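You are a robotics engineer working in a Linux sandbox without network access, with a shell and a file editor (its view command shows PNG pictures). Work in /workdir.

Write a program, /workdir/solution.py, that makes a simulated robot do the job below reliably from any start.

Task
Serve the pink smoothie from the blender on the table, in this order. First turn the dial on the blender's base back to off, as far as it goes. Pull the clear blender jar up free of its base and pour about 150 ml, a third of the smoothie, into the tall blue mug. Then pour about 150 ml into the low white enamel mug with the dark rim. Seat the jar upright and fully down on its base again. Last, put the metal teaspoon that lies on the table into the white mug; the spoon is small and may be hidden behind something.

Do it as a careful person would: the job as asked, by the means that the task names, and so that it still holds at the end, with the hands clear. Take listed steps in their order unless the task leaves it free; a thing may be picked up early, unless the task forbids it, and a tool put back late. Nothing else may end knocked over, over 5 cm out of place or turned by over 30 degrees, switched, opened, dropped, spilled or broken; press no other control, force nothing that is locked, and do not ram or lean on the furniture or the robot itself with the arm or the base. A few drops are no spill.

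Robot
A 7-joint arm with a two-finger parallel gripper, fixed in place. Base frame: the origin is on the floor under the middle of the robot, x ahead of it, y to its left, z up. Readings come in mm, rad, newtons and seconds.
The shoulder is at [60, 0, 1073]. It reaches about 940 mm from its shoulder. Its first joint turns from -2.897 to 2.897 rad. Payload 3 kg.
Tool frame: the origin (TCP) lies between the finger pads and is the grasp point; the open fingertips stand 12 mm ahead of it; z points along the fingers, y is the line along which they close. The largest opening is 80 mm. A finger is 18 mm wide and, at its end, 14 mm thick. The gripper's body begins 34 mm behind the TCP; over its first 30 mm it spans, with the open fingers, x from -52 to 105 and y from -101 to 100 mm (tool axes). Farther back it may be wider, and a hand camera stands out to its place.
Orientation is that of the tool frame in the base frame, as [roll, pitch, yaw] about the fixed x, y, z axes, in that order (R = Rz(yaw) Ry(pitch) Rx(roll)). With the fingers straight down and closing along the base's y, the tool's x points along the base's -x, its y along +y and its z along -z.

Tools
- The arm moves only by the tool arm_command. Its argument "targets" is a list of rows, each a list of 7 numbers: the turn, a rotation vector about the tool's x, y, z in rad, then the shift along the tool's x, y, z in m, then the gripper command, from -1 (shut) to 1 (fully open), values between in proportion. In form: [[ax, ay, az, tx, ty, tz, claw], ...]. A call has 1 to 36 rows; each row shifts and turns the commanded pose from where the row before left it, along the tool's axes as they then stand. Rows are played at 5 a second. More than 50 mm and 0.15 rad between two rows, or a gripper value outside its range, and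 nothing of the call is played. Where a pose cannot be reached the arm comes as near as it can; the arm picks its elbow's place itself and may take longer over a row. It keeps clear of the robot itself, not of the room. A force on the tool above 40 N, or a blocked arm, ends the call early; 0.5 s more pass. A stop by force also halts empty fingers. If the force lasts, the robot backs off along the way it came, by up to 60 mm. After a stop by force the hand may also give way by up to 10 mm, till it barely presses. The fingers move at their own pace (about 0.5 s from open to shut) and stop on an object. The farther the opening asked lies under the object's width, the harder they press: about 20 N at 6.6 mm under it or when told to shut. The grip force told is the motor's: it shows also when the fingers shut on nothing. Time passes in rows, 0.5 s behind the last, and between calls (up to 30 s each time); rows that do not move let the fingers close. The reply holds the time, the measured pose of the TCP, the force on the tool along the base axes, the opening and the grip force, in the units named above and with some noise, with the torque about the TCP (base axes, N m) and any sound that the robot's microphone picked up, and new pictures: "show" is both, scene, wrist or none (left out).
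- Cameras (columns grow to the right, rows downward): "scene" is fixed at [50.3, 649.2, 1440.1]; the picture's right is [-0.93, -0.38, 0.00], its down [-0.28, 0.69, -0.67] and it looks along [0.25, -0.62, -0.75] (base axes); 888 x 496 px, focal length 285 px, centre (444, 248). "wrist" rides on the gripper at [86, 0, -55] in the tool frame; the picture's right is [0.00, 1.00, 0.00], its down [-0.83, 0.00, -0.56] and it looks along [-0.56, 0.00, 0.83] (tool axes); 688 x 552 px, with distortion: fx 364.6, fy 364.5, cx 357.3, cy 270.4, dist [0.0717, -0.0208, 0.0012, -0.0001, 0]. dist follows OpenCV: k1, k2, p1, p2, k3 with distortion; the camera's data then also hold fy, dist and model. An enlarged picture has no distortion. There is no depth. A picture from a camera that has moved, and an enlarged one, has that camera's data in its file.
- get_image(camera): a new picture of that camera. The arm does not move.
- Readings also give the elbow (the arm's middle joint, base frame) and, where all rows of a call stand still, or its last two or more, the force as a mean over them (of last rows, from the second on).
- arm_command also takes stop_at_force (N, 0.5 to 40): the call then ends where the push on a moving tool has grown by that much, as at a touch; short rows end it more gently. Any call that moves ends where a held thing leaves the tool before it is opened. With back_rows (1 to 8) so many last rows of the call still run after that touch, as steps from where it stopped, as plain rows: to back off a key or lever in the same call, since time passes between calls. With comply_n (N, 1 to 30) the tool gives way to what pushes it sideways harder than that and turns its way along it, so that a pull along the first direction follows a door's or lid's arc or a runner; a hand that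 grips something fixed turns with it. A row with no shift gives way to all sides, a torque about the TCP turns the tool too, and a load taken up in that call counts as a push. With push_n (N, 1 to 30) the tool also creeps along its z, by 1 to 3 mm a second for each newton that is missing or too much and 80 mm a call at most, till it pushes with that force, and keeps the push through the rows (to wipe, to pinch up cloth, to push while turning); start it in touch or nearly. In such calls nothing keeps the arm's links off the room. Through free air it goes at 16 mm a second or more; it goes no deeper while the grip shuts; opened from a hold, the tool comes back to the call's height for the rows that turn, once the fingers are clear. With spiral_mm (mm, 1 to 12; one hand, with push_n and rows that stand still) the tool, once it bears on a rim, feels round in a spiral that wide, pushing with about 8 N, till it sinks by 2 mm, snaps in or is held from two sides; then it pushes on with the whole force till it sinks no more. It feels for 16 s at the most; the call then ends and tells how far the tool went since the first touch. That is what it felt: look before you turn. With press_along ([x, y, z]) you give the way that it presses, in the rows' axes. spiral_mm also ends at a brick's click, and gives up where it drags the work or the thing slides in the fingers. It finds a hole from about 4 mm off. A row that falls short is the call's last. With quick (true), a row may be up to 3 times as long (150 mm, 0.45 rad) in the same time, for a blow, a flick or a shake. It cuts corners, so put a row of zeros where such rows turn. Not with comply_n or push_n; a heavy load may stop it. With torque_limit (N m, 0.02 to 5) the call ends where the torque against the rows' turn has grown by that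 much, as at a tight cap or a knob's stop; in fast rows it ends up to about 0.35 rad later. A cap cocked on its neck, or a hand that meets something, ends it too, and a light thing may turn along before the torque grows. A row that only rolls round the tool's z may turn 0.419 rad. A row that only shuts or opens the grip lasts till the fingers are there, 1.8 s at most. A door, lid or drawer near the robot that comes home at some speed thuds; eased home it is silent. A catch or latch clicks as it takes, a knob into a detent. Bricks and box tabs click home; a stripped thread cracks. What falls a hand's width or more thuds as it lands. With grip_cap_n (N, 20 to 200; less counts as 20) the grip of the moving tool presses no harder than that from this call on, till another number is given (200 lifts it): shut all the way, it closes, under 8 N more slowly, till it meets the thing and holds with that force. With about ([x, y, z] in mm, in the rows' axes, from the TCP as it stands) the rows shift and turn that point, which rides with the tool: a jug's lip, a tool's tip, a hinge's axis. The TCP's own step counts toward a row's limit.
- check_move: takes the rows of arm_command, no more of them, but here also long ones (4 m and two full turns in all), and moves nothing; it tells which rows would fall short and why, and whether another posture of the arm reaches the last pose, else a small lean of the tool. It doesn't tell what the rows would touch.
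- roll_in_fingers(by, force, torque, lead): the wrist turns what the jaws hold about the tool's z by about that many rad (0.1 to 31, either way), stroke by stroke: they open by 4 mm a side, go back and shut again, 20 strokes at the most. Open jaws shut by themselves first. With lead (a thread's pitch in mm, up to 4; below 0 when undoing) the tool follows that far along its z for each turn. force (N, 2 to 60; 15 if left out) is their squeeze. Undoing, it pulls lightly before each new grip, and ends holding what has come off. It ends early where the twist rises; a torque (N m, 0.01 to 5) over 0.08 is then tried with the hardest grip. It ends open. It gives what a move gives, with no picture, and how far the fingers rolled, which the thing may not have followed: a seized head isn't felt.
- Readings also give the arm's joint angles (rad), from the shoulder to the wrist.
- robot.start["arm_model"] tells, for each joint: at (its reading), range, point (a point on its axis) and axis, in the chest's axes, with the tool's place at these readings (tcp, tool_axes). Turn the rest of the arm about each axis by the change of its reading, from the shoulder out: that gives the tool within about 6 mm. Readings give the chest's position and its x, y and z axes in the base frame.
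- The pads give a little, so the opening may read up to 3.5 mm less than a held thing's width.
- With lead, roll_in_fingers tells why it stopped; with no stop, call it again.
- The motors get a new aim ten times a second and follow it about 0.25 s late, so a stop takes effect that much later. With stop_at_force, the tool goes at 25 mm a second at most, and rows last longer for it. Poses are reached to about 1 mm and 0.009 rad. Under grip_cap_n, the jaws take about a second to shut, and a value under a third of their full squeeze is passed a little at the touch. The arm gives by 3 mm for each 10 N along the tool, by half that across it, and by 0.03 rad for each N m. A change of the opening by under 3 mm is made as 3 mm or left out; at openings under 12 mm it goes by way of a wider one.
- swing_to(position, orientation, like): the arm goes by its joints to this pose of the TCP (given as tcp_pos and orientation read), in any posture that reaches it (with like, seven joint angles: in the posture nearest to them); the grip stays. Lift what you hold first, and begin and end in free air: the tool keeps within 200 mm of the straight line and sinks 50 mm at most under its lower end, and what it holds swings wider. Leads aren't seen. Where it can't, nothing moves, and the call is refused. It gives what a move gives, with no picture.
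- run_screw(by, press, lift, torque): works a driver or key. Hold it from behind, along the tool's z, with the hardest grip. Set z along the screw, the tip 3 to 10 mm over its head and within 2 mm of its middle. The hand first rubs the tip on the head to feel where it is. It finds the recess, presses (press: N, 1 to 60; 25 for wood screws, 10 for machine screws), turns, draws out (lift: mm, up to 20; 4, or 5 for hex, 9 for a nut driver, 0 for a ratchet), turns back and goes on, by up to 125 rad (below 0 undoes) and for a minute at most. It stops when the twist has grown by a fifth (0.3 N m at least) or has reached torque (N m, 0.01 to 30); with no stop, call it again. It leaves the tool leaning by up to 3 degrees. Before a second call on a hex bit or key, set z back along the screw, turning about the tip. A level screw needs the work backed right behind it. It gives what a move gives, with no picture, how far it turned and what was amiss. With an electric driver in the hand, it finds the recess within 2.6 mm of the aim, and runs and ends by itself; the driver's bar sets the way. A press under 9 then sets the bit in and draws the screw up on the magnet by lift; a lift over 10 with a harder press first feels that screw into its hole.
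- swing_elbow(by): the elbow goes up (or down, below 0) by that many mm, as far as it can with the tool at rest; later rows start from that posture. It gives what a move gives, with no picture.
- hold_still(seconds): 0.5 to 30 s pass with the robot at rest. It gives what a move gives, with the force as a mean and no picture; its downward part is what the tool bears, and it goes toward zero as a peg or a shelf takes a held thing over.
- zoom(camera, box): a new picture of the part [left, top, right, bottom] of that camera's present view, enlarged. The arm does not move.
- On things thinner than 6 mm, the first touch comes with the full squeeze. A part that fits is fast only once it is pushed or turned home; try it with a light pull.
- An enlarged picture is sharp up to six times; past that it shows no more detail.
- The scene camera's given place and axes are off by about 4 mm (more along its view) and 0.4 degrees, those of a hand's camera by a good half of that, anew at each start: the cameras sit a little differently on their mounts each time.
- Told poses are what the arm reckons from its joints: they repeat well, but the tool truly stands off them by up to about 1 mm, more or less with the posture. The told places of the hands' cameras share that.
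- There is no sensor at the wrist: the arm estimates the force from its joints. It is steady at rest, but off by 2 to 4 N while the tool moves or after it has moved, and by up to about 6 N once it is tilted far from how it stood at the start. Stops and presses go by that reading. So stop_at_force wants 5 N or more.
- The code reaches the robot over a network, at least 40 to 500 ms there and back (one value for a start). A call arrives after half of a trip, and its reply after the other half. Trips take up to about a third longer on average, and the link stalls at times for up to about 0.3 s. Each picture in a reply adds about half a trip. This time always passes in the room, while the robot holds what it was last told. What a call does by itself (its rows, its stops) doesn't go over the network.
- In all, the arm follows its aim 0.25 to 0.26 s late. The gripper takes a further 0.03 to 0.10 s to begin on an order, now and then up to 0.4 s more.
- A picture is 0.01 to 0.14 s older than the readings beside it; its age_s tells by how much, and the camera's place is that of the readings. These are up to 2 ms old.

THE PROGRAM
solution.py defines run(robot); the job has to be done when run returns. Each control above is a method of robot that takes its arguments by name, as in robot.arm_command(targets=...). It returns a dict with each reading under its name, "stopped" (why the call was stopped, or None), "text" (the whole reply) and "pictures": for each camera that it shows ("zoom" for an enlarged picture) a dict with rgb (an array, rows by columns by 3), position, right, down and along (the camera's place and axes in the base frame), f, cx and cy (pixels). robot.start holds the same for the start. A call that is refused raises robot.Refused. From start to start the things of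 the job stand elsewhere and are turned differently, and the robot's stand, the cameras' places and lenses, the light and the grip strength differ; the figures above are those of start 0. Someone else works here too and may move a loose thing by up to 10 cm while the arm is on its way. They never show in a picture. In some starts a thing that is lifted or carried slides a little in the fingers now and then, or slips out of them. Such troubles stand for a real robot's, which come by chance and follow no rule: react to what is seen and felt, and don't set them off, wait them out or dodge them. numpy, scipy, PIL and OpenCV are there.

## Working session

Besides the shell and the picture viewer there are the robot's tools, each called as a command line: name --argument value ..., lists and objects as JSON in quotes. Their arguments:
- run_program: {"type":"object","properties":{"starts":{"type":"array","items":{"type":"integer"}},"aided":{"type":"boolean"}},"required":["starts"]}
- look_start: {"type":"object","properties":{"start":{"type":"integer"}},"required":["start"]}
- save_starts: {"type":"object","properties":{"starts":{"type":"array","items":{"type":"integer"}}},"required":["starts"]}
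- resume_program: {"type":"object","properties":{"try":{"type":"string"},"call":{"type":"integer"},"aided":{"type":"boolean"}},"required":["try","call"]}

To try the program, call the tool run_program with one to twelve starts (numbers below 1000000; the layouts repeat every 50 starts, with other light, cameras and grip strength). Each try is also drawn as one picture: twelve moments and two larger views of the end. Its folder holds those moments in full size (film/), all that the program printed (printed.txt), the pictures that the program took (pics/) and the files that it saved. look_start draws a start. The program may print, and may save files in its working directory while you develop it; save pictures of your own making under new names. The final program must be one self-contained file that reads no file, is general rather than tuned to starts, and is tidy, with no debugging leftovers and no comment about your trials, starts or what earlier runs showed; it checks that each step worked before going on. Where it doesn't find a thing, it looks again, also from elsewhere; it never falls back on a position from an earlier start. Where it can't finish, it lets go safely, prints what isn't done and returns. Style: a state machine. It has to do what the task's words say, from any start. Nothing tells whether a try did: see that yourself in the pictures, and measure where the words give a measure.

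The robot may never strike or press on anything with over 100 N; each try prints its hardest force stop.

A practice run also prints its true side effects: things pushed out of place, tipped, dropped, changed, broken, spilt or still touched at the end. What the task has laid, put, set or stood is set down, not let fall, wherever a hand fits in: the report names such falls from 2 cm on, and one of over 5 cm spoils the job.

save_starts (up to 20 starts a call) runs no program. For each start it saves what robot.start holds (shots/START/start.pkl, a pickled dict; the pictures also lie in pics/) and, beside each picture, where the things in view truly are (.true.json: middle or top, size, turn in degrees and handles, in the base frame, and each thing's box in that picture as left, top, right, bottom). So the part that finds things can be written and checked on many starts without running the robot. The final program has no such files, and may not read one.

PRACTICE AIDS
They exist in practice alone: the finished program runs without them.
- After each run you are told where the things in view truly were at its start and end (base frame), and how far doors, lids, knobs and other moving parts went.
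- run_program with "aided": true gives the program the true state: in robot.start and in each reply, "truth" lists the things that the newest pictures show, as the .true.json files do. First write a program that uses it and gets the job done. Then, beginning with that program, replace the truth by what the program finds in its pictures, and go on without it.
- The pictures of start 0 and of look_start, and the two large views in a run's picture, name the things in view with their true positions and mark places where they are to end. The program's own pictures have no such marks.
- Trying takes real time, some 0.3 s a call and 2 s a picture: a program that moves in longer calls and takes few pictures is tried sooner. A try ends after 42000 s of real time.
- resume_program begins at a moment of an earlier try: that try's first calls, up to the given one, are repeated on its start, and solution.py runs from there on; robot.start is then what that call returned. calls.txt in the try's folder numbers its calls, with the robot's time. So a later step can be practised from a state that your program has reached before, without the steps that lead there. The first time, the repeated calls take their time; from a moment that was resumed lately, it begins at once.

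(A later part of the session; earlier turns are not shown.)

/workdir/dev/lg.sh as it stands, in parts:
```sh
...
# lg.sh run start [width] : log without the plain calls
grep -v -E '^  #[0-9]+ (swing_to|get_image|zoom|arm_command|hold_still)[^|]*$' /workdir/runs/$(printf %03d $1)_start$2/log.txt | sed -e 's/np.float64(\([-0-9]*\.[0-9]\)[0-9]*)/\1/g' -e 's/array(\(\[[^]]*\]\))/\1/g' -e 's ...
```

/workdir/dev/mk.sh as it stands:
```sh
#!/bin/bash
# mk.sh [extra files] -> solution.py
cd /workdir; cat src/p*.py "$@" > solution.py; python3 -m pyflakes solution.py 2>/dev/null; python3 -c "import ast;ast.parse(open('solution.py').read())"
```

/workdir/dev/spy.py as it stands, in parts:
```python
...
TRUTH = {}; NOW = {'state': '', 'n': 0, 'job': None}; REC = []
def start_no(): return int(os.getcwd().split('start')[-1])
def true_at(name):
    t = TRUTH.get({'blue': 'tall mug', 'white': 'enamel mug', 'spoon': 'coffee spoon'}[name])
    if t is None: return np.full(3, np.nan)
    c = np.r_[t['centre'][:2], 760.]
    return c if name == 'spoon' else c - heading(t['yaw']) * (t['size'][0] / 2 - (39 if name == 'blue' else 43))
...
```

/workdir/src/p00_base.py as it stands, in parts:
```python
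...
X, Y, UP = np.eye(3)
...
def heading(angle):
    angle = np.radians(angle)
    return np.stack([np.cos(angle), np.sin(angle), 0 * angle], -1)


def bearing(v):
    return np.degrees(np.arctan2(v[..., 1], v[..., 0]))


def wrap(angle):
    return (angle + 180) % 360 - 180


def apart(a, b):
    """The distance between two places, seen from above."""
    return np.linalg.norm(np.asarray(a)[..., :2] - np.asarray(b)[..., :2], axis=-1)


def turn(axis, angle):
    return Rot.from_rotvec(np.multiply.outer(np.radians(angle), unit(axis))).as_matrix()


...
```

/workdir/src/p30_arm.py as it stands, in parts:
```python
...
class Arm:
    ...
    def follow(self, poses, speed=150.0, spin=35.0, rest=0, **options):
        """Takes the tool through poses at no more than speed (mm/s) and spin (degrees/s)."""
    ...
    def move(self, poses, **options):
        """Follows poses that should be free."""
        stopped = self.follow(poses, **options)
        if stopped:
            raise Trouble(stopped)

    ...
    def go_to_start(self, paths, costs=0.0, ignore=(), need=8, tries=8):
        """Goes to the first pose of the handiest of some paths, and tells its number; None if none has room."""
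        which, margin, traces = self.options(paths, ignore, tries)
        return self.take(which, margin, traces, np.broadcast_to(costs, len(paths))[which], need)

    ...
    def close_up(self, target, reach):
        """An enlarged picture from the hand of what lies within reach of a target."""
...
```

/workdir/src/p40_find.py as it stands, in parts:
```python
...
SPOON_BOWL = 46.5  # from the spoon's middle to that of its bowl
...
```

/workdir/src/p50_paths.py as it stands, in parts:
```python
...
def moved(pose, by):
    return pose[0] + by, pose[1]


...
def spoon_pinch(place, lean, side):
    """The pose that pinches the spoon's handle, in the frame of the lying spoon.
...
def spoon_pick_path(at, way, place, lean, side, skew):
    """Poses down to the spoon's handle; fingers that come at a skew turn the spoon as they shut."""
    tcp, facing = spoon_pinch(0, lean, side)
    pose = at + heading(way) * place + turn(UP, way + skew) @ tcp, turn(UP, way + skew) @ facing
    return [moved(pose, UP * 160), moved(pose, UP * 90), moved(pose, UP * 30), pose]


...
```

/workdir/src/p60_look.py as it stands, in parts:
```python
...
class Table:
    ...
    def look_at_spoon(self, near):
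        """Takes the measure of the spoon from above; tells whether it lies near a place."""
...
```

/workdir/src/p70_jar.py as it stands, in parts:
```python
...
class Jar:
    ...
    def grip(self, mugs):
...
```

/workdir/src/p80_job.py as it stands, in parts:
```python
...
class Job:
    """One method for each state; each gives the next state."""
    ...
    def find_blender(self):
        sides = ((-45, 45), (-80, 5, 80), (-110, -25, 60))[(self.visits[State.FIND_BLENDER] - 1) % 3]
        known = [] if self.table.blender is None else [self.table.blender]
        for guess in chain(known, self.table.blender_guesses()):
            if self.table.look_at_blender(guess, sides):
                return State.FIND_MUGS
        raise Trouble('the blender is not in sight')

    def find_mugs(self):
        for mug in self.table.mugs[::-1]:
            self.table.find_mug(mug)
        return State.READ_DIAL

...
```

View /workdir/tmp/a.jpg

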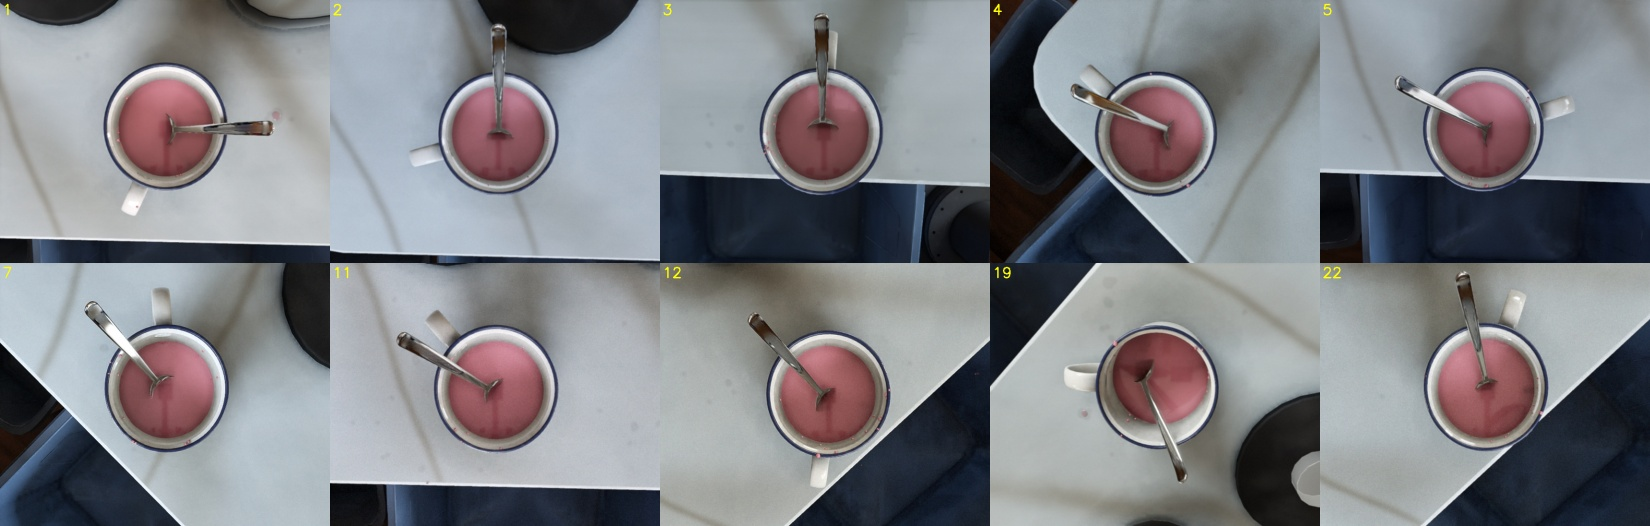

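```bash
cd /workdir
cat > dev/e13.py <<'E'
def spoon_drag_path(bowl, goal, way, lean, side):
    tcp, facing = spoon_pinch(9 * np.cos(np.radians(lean)), lean, side)
    pose = bowl + turn(UP, way) @ tcp + UP * 1, turn(UP, way) @ facing
    there = moved(pose, goal - bowl)
    return [moved(pose, UP * 120), moved(pose, UP * 25), pose, there, moved(there, UP * 120)]
def tsp():
    t = TRUTH['coffee spoon']; return np.r_[t['centre'][:2], 760.], t['yaw'], t['centre'][2], t.get('tilt')
def _run(robot):
    job = NOW['job'] = Job(robot); arm, table = job.arm, job.table
    job.find_blender(); job.find_mugs()
    table.look_at_spoon(true_at('spoon')); home = table.spoon[0] + heading(table.spoon[1]) * SPOON_BOWL
    s = start_no(); out = bearing(home - table.blender)
    if s < 50:
        for k, (lean, rel, push) in enumerate([(35, 90, 0.7), (35, 0, 0.7), (15, 45, 0), (42, 90, 0), (0, 90, 1.5), (30, 45, -1)]):
            at, way = table.spoon; bowl = at + heading(way) * SPOON_BOWL
            goal = home if k % 2 else bowl + heading(out + (180, 90, 150)[k // 2]) * 50
            paths = [spoon_drag_path(bowl, goal, way + r, lean, side) for r in (rel, -rel, 180 + rel, 180 - rel) for side in (1, -1)]
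            c = arm.go_to_start(paths, ignore=('flat things',), need=4)
            if c is None: print('RES no room'); continue
            high, near, press, there, clear = paths[c]
            arm.grip(0); arm.move([near], speed=100); st = arm.follow([press], stop_at_force=6); dz = arm.pose[0][2] - press[0][2] + 1
            arm.move([moved(arm.pose, -UP * push)]); f0 = arm.state['wrist_force']
            st2 = arm.follow([moved(arm.pose, goal - bowl)], stop_at_force=15); f1 = arm.state['wrist_force']
            arm.move([clear], speed=100); arm.grip(80); table.look_at_spoon(goal); a2, w2 = table.spoon
            print('RES drag', lean, rel, push, 'dz %.1f' % dz, bool(st), bool(st2), f0, f1, 'dir %.0f len %.0f' % (wrap(bearing(goal - bowl) - way), apart(goal, bowl)), 'miss', (a2 + heading(w2) * SPOON_BOWL - goal)[:2], 'turn %.0f' % wrap(w2 - way))
    else:
        for skew, slow, place, lean in [(20, 0, -35, 15), (-20, 1, -35, 15), (40, 1, -35, 15), (-40, 1, -50, 15), (0, 0, -55, 0), (55, 1, -35, 30), (-55, 1, -50, 0), (0, 0, -20, 15)]:
            at, way = table.spoon
            c = arm.go_to_start([spoon_pick_path(at, way, place, lean, side, skew) for side in (1, -1)], ignore=('flat things',), need=4)
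            if c is None: print('RES no room'); continue
            high, over, near, pinch = spoon_pick_path(at, way, place, lean, (1, -1)[c], skew)
            arm.opening = 28 + abs(skew) / 3
            arm.move([near], speed=100); NOW['state'] = 'near'; arm.close_up(at, 90); NOW['state'] = ''
            arm.follow([pinch], stop_at_force=7); arm.follow([moved(arm.pose, UP * 0.7)]); low = arm.pose
            if slow:
                robot.arm_command(targets=[[0] * 6 + [o / 40 - 1] for o in np.arange(arm.opening - 4, 11.9, -4)])
            w = arm.grip(0); st = arm.follow([near], speed=40); w2 = arm.width
            arm.follow([moved(low, UP)], stop_at_force=7); arm.grip(30); arm.move([high]); arm.grip(80); table.look_at_spoon(at)
            print('RES pinch', skew, slow, place, lean, 'w', w, w2, bool(st), 'turn %.0f' % wrap(table.spoon[1] - way), tsp()[2:])
E
dev/mk.sh dev/spy.py dev/e13.py
```

```text
(no output)
```

run_program --starts '[3,4,53,54]' --aided true

```text
start 3: the program ran to its end; ended at 117 s after 74 calls; force stops 1, the hardest at 40 N; side effects: none; picture: runs/021_start3/film.png
truly, at the start (base frame, mm): blender dial middle [502.0, 363.0, 821.0], turned to 60.0 degrees (shut 0.0, open 60.0); blender jar middle [476.0, 448.0, 1006.0], turned 8.0 degrees; tall mug middle [513.0, 234.0, 823.0], turned 73.0 degrees; enamel mug middle [269.0, 417.0, 800.0], turned -4.0 degrees; blender seat top [490.0, 450.0, 895.0], turned 8.0 degrees; coffee spoon middle [288.0, 240.0, 767.0], turned 35.0 degrees; casserole lid middle [535.0, -35.0, 919.0], turned 0.0 degrees; glass casserole middle [535.0, -35.0, 828.0], turned 0.0 degrees
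truly, at the end (base frame, mm): blender dial middle [502.0, 363.0, 821.0], turned to 60.0 degrees (shut 0.0, open 60.0); tall mug middle [513.0, 234.0, 823.0], turned 73.0 degrees; enamel mug middle [269.0, 417.0, 800.0], turned -4.0 degrees; coffee spoon middle [361.0, 217.0, 767.0], turned 33.0 degrees; casserole lid middle [535.0, -35.0, 919.0], turned 0.0 degrees; cordless blender middle [490.0, 450.0, 838.0], turned 8.0 degrees; clear wrap middle [336.0, 50.0, 763.0], its own corners [[254.0, -50.0, 760.0], [387.0, -68.0, 761.0], [419.0, 149.0, 760.0], [284.0, 168.0, 762.0]], 97% lying open; glass casserole middle [535.0, -35.0, 828.0], turned 0.0 degrees; clear bag middle [665.0, 375.0, 808.0]; napkin ring middle [639.0, 375.0, 777.0], turned 0.0 degrees; ribbed baking dish middle [540.0, -55.0, 799.0], turned 2.0 degrees; clear food tub middle [753.0, 272.0, 820.0], turned 0.0 degrees; small pot lid middle [785.0, 125.0, 893.0], turned 0.0 degrees; napkin ring middle [691.0, 375.0, 777.0], turned 0.0 degrees; steel pot middle [785.0, 125.0, 817.0], turned 0.0 degrees; lid middle [765.0, 465.0, 988.0], turned 50.0 degrees
truly, parts that move: blender dial turns from 0 (shut) to 60 (open) degrees: 60 at the start, 60 to 60 on the way, 60 at the end

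start 4: the program ran to its end; ended at 111 s after 75 calls; force stops 0; side effects: none; picture: runs/021_start4/film.png
truly, at the start (base frame, mm): blender dial middle [502.0, 363.0, 821.0], turned to 60.0 degrees (shut 0.0, open 60.0); blender jar middle [476.0, 448.0, 1006.0], turned 8.0 degrees; tall mug middle [512.0, 265.0, 823.0], turned 177.0 degrees; enamel mug middle [281.0, 807.0, 800.0], turned 93.0 degrees; coffee spoon middle [275.0, 281.0, 767.0], turned 6.0 degrees; casserole lid middle [535.0, -35.0, 919.0], turned 0.0 degrees
truly, at the end (base frame, mm): blender dial middle [502.0, 363.0, 821.0], turned to 60.0 degrees (shut 0.0, open 60.0); blender jar middle [476.0, 448.0, 1006.0], turned 8.0 degrees; tall mug middle [512.0, 265.0, 823.0], turned 177.0 degrees; enamel mug middle [281.0, 807.0, 800.0], turned 93.0 degrees; coffee spoon middle [277.0, 288.0, 767.0], turned 0.0 degrees; cordless blender middle [490.0, 450.0, 838.0], turned 8.0 degrees; clear wrap middle [336.0, 50.0, 763.0], its own corners [[254.0, -50.0, 760.0], [387.0, -68.0, 761.0], [419.0, 149.0, 760.0], [284.0, 168.0, 762.0]], 97% lying open; napkin ring middle [639.0, 375.0, 777.0], turned 0.0 degrees; clear bag middle [665.0, 375.0, 808.0]
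truly, parts that move: blender dial turns from 0 (shut) to 60 (open) degrees: 60 at the start, 60 to 60 on the way, 60 at the end

start 53: the program ran to its end; ended at 181 s after 122 calls; force stops 1, the hardest at 40 N; side effects: none; picture: runs/021_start53/film.png
truly, at the start (base frame, mm): blender dial middle [502.0, 363.0, 821.0], turned to 60.0 degrees (shut 0.0, open 60.0); blender jar middle [476.0, 448.0, 1006.0], turned 8.0 degrees; tall mug middle [513.0, 234.0, 823.0], turned 73.0 degrees; enamel mug middle [269.0, 417.0, 800.0], turned -4.0 degrees; coffee spoon middle [288.0, 240.0, 767.0], turned 35.0 degrees; cordless blender middle [490.0, 450.0, 838.0], turned 8.0 degrees
truly, at the end (base frame, mm): blender dial middle [502.0, 363.0, 821.0], turned to 60.0 degrees (shut 0.0, open 60.0); blender jar middle [476.0, 448.0, 1006.0], turned 8.0 degrees; tall mug middle [513.0, 234.0, 823.0], turned 73.0 degrees; enamel mug middle [269.0, 417.0, 800.0], turned -4.0 degrees; coffee spoon middle [385.0, 314.0, 767.0], turned 47.0 degrees; cordless blender middle [490.0, 450.0, 838.0], turned 8.0 degrees; clear wrap middle [336.0, 50.0, 763.0], its own corners [[254.0, -50.0, 760.0], [387.0, -68.0, 761.0], [419.0, 149.0, 760.0], [284.0, 168.0, 762.0]], 97% lying open; napkin ring middle [639.0, 375.0, 777.0], turned 0.0 degrees; clear bag middle [665.0, 375.0, 808.0]; casserole lid middle [535.0, -35.0, 919.0], turned 0.0 degrees; napkin ring middle [691.0, 375.0, 777.0], turned 0.0 degrees; blender lid middle [485.0, 660.0, 777.0], turned 0.0 degrees
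truly, parts that move: blender dial turns from 0 (shut) to 60 (open) degrees: 60 at the start, 60 to 60 on the way, 60 at the end

start 54: the program ran to its end; ended at 169 s after 121 calls; force stops 2, the hardest at 40 N; side effects: none; picture: runs/021_start54/film.png
truly, at the start (base frame, mm): blender dial middle [502.0, 363.0, 821.0], turned to 60.0 degrees (shut 0.0, open 60.0); blender jar middle [476.0, 448.0, 1006.0], turned 8.0 degrees; tall mug middle [512.0, 265.0, 823.0], turned 177.0 degrees; enamel mug middle [281.0, 807.0, 800.0], turned 93.0 degrees; coffee spoon middle [275.0, 281.0, 767.0], turned 6.0 degrees; casserole lid middle [535.0, -35.0, 919.0], turned 0.0 degrees; clear wrap middle [336.0, 50.0, 763.0], its own corners [[254.0, -50.0, 760.0], [387.0, -68.0, 761.0], [419.0, 149.0, 760.0], [284.0, 168.0, 762.0]], 97% lying open; cordless blender middle [490.0, 450.0, 838.0], turned 8.0 degrees; glass casserole middle [535.0, -35.0, 828.0], turned 0.0 degrees
truly, at the end (base frame, mm): blender dial middle [502.0, 363.0, 821.0], turned to 60.0 degrees (shut 0.0, open 60.0); blender jar middle [476.0, 448.0, 1006.0], turned 8.0 degrees; tall mug middle [512.0, 265.0, 823.0], turned 177.0 degrees; enamel mug middle [281.0, 807.0, 800.0], turned 93.0 degrees; coffee spoon middle [226.0, 223.0, 767.0], turned -89.0 degrees; clear wrap middle [336.0, 50.0, 763.0], its own corners [[254.0, -50.0, 760.0], [387.0, -68.0, 761.0], [419.0, 149.0, 760.0], [283.0, 168.0, 762.0]], 97% lying open; cordless blender middle [490.0, 450.0, 838.0], turned 8.0 degrees
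truly, parts that move: blender dial turns from 0 (shut) to 60 (open) degrees: 60 at the start, 60 to 60 on the way, 60 at the end
```

```bash
cd /workdir; for s in 3 4 53 54; do echo "-- $s"; grep -E -A3 'Traceback' runs/021_start$s/log.txt | tail -3; grep -E '^RES|Error' runs/021_start$s/log.txt; done
```

```text
-- 3
RES drag 35 90 0.7 dz 7.5 True False [-0.4, 2.9, 3.5] [-1.7, 3.2, -0.1] dir 13 len 50 miss [-0.7 -3.5] turn -2
RES drag 35 0 0.7 dz 10.0 True False [2.6, -2.4, 5.6] [2.3, 0.2, 3.1] dir -167 len 47 miss [ 0.3 -0.2] turn -1
RES drag 15 45 0 dz 9.1 True False [1.1, 3.1, 2.0] [0.0, 2.7, 1.9] dir -74 len 50 miss [-3.8  1.6] turn 1
RES no room
RES drag 0 90 1.5 dz 7.5 True False [-0.4, 2.3, 3.4] [0.8, 0.0, 1.6] dir -15 len 50 miss [-7.8 -4.9] turn 1
RES no room
-- 4
RES no room
RES drag 35 0 0.7 dz 9.1 True False [0.3, 0.0, 2.6] [0.3, 0.0, 2.7] dir -6 len 0 miss [-0.8 -2.2] turn -0
RES drag 15 45 0 dz 9.0 True False [-0.8, 1.2, -0.5] [-0.8, 2.1, 0.2] dir -51 len 50 miss [-22.4  26.7] turn -14
RES drag 42 90 0 dz 6.9 True False [0.5, -2.6, 0.2] [2.5, -1.2, 0.9] dir 143 len 16 miss [1.7 0.7] turn 5
RES no room
RES drag 30 45 -1 dz 8.2 True False [-0.8, 1.5, 0.6] [0.9, 2.2, 0.0] dir -155 len 2 miss [1.4 0.9] turn 3
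-- 53
RES no room
RES pinch -20 1 -35 15 w 0.0 0.0 False turn 1 (767.0, 0)
RES pinch 40 1 -35 15 w 1.5 1.5 False turn 24 (767.0, 13)
RES no room
RES pinch 0 0 -55 0 w 7.8 7.8 False turn 0 (767.0, 18)
RES pinch 55 1 -35 30 w 1.5 1.5 False turn 43 (767.0, 13)
RES pinch -55 1 -50 0 w 0.0 0.0 False turn -55 (767.0, 13)
RES pinch 0 0 -20 15 w 5.8 5.8 False turn -2 (767.0, 18)
-- 54
RES pinch 20 0 -35 15 w 1.6 1.6 False turn -2 (767.0, 18)
RES pinch -20 1 -35 15 w 1.7 1.7 False turn 1 (767.0, 0)
RES no room
RES pinch -40 1 -50 15 w 0.0 0.0 False turn -35 (767.0, 0)
RES pinch 0 0 -55 0 w 8.5 8.5 False turn -1 (767.0, 5)
RES no room
RES pinch -55 1 -50 0 w 2.0 2.0 False turn -56 (767.0, 13)
RES pinch 0 0 -20 15 w 6.2 6.2 False turn -2 (767.0, 13)
```

```bash
cd /workdir; for s in 3 53 54; do echo "-- $s"; grep -B3 -A2 -E 'STOP.*(40|above|limit)' runs/021_start$s/log.txt | sed 's/real[0-9]* cpu[0-9.]*//' | cut -c1-160; done | head -50; grep -h STOP runs/021_start*/log.txt | sed 's/.*STOP//' | cut -c1-70 | sort | uniq -c
```

```text
-- 3
  #64 swing_to t102.1  qerr 0.06
  #65 arm_command t103.5  rows2 p[355.  240.8 893. ] F[ 1.2  0.5 -0.5] w0.0
  #66 arm_command t105.2  rows5 p[354.8 240.5 798.1] F[0.8 0.5 0.2] w0.0
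  #67 arm_command t106.8  rows1 p[354.9 241.  779.5] F[1.1 1.9 1.1] w0.0 STOP stopped in row 1: the force on the tool passed its limit at 40 N (the readings are
  #68 arm_command t107.7  rows1 p[354.8 241.  779.3] F[-0.4  2.3  3.4] w0.0
  #69 arm_command t110.3  rows2 p[402.5 255.8 779. ] F[0.8 0.  1.6] w0.0
-- 53
  #47 swing_to t73.6  qerr 0.01
  #48 arm_command t75.6  rows7 p[306.7 252.8 804.4] F[0.  0.5 1. ] w41.0
  #49 zoom t-1.0  _run<run<<module>
  #50 arm_command t77.8  rows2 p[306.1 252.3 774.1] F[-1.1  0.   1.2] w41.0 STOP stopped in row 2: the force on the tool passed its limit at 40 N (the readings 
  #51 arm_command t78.6  rows1 p[306.2 252.4 774.2] F[-1.   0.2  1.2] w41.0
  #52 arm_command t81.7  rows7 p[306.1 252.3 774.1] F[-1.1  0.5  1.2] w13.2
-- 54
  #92 swing_to t129.2  qerr 0.05
  #93 arm_command t131.9  rows7 p[226.3 285.1 802.7] F[-1.1  2.2  0. ] w46.0
  #94 zoom t-1.0  _run<run<<module>
  #95 arm_command t134.1  rows2 p[226.8 284.8 772.7] F[0.  0.9 0.1] w46.0 STOP stopped in row 2: the force on the tool passed its limit at 40 N (the readings ar
  #96 arm_command t134.8  rows1 p[226.5 285.1 772.9] F[-0.1  1.9  0. ] w46.0
  #97 arm_command t137.0  rows8 p[226.5 285.1 773. ] F[-0.2  1.7  0. ] w14.3
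--
  #108 swing_to t152.7  qerr 0.01
  #109 arm_command t154.8  rows7 p[223.3 247.6 803.7] F[-1.5  1.3 -0.3] w27.7
  #110 zoom t-1.0  _run<run<<module>
  #111 arm_command t157.0  rows1 p[225.6 247.6 774.6] F[-0.4 -0.5 -0.5] w27.7 STOP stopped in row 1: the force on the tool passed its limit at 40 N (the reading
  #112 arm_command t157.8  rows1 p[225.6 247.7 774.6] F[-0.4 -0.2 -0.4] w27.7
  #113 arm_command t159.0  rows2 p[225.5 247.9 775.2] F[-0.3 -0.4 -0.8] w6.2
      7  stopped in row 1: the force on the tool changed by as much as was ask
      2  stopped in row 1: the force on the tool passed its limit at 40 N (the
      1  stopped in row 2: the force on the tool changed by as much as was ask
      2  stopped in row 2: the force on the tool passed its limit at 40 N (the
```

```bash
cd /workdir; sed -n '/== MAKE_ROOM/,/== GRIP_JAR/p' runs/020_start7/log.txt | sed -e "s/np\.float64//g; s/array//g; s/  */ /g; s/real[0-9]* cpu[0-9.]*//; s/, 760\. *\]/]/g" | grep -v -E 'swing_to|zoom|get_image' | cut -c1-135 | sed -n '3,14p;26,60p'; for s in 200 1 2 3 4 11 13 19 22; do grep -A1 -h 'spot_mug' runs/020_start$s/log.txt | grep -A1 spot_mug | grep -B1 -E 'arm_command.*w(29|30)' | grep spot_mug | sed 's/np.float64//g; s/.*spot_mug//' | tr -d '\n'; echo; done
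```

```text
 > look_at_mug (True, 'blue', ([ 225.2, -479.1]), ([ 225.3, -480. ]), (-10.000000000000004), ([-1.4, 0.9, 0. ]))
 > parking_places [(([ 32., -104., 0.]), 19), (([ -8., -112., 0.]), 19), (([-64., 168., 0.]), 12), (([-40., 200., 0.]), 12), (([-64., 1
 > spot_mug [(2, (0.78))]
 #27 arm_command t48.2  rows3 p[ 192.8 -465.9 903.6] F[-0.8 0.7 1.4] w30.1
 > spot_mug [(0, (0.69))]
 #29 arm_command t50.6  rows1 p[ 193.5 -466. 879.8] F[0.3 1.4 3.8] w30.1
 #30 arm_command t52.1  rows2 p[ 193.7 -466. 880. ] F[ 0.6 -0.8 4.3] w4.5
 #31 arm_command t53.4  rows2 p[ 194.3 -464.8 892.5] F[-0.7 0.5 -5.8] w4.5
 #32 arm_command t56.8  rows12 p[ 126.4 -297.7 891.4] F[ 0. -0.2 -2.5] w4.5
 #33 arm_command t58.1  rows1 p[ 126.9 -296.5 880.5] F[ 0. -0.9 2.2] w4.5
 #34 arm_command t59.7  rows2 p[ 127. -296.7 879.6] F[2.1 1. 1.5] w30.4
 #35 arm_command t61.4  rows4 p[ 127.4 -297.1 949.5] F[-0.8 -1.3 -1.1] w30.4
== RETURN_MUGS 89.0
 > spot_mug [(1, (0.77))]
 > look_at_mug (True, 'blue', ([ 158.1, -310.4]), ([ 161.1, -312. ]), (-8.000000000000025), ([ 1.4, -0.7, 0. ]))
 > spot_mug [(2, (0.77))]
 #54 arm_command t100.8  rows3 p[ 127.2 -294.6 904.3] F[-1.1 -0.2 1.8] w30.1
 > spot_mug [(0, (0.69))]
 #56 arm_command t103.2  rows1 p[ 126.4 -294.7 879.6] F[0.8 0.1 0.8] w30.1
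 #57 arm_command t104.7  rows2 p[ 126.6 -294.8 879.9] F[ 0.3 -0.3 1.9] w5.0
 #58 arm_command t106.0  rows2 p[ 126.9 -294.6 891.8] F[ 0.5 -0.6 -3.8] w5.0
 #59 arm_command t109.4  rows12 p[ 195. -465.2 892.6] F[-0.2 1.3 -2.5] w4.1
 #60 arm_command t110.8  rows1 p[ 194.9 -464.6 891. ] F[-0.6 1. -1.3] w4.1 STOP stopped in row 1: the force on the tool changed by as m
 #61 arm_command t112.5  rows2 p[ 194.7 -464.7 891.2] F[-0.5 0.2 1.3] w30.2
 #62 arm_command t114.2  rows4 p[ 194.9 -465.4 961.1] F[ 0.1 0.1 -1.1] w30.1
 > spot_mug [(0, (0.86))]
 > look_at_mug (True, 'blue', ([ 227.4, -480.5]), ([ 216., -474.]), (-12.000000000000032), ([ 0.1, -0.1, 0. ]))
RETURN_MUGS: the blue mug is not back in its place
== RETURN_MUGS 116.4
 > spot_mug [(0, (0.85))]
 > look_at_mug (True, 'blue', ([ 216., -474.]), ([ 215.5, -474. ]), (-10.999999999999991), ([-0.5, -0.1, 0. ]))
 > spot_mug [(1, (0.8))]
 #71 arm_command t124.9  rows3 p[ 193.6 -445. 903.3] F[0.3 0.5 1.7] w30.1
 > spot_mug [(0, (0.71))]
 #73 arm_command t127.3  rows1 p[ 194. -443.9 880.4] F[-0.5 0. 1.2] w30.1
 #74 arm_command t128.8  rows2 p[ 194.1 -444. 880.7] F[ 0.1 -0.5 2.2] w4.9
 #75 arm_command t130.1  rows2 p[ 194.2 -443. 892.4] F[ 0.4 -0.2 -3.8] w4.9
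 #76 arm_command t131.2  rows1 p[ 204.7 -452. 891.5] F[ 0.2 2.9 -3. ] w4.9
 #77 arm_command t133.1  rows1 p[ 204.2 -450.5 881.7] F[0. 0.7 0.7] w4.9 STOP stopped in row 1: the force on the tool changed by as muc
 #78 arm_command t134.6  rows2 p[ 205. -450.8 880.9] F[-2.1 0.8 0.3] w29.9
 #79 arm_command t136.3  rows4 p[ 204.6 -450.5 951.3] F[-0.8 0.3 -0.4] w29.9
 > spot_mug [(3, (0.79))]
 > look_at_mug (True, 'blue', ([ 227.4, -480.5]), ([ 223.5, -476.3]), (-10.999999999999991), ([-2.3, 1.4, 0. ]))
== GRIP_JAR 138.4
 [(0, (0.81))] [(0, (0.75))] [(1, (0.81))] [(1, (0.74))]
 [(1, (0.82))] [(3, (0.64))] [(1, (0.82))] [(0, (0.72))]
 [(0, (0.8))] [(1, (0.74))] [(0, (0.81))] [(0, (0.73))]
 [(1, (0.73))] [(1, (0.63))] [(1, (0.74))] [(0, (0.7))]
 [(1, (0.78))] [(1, (0.7))] [(3, (0.77))] [(0, (0.7))]
 [(1, (0.79))] [(0, (0.65))] [(2, (0.78))] [(0, (0.63))]
 [(0, (0.76))] [(0, (0.68))] [(2, (0.75))] [(2, (0.65))]
 [(1, (0.83))] [(0, (0.74))] [(1, (0.82))] [(0, (0.75))]
 [(1, (0.78))] [(1, (0.64))] [(2, (0.81))] [(0, (0.73))]
```

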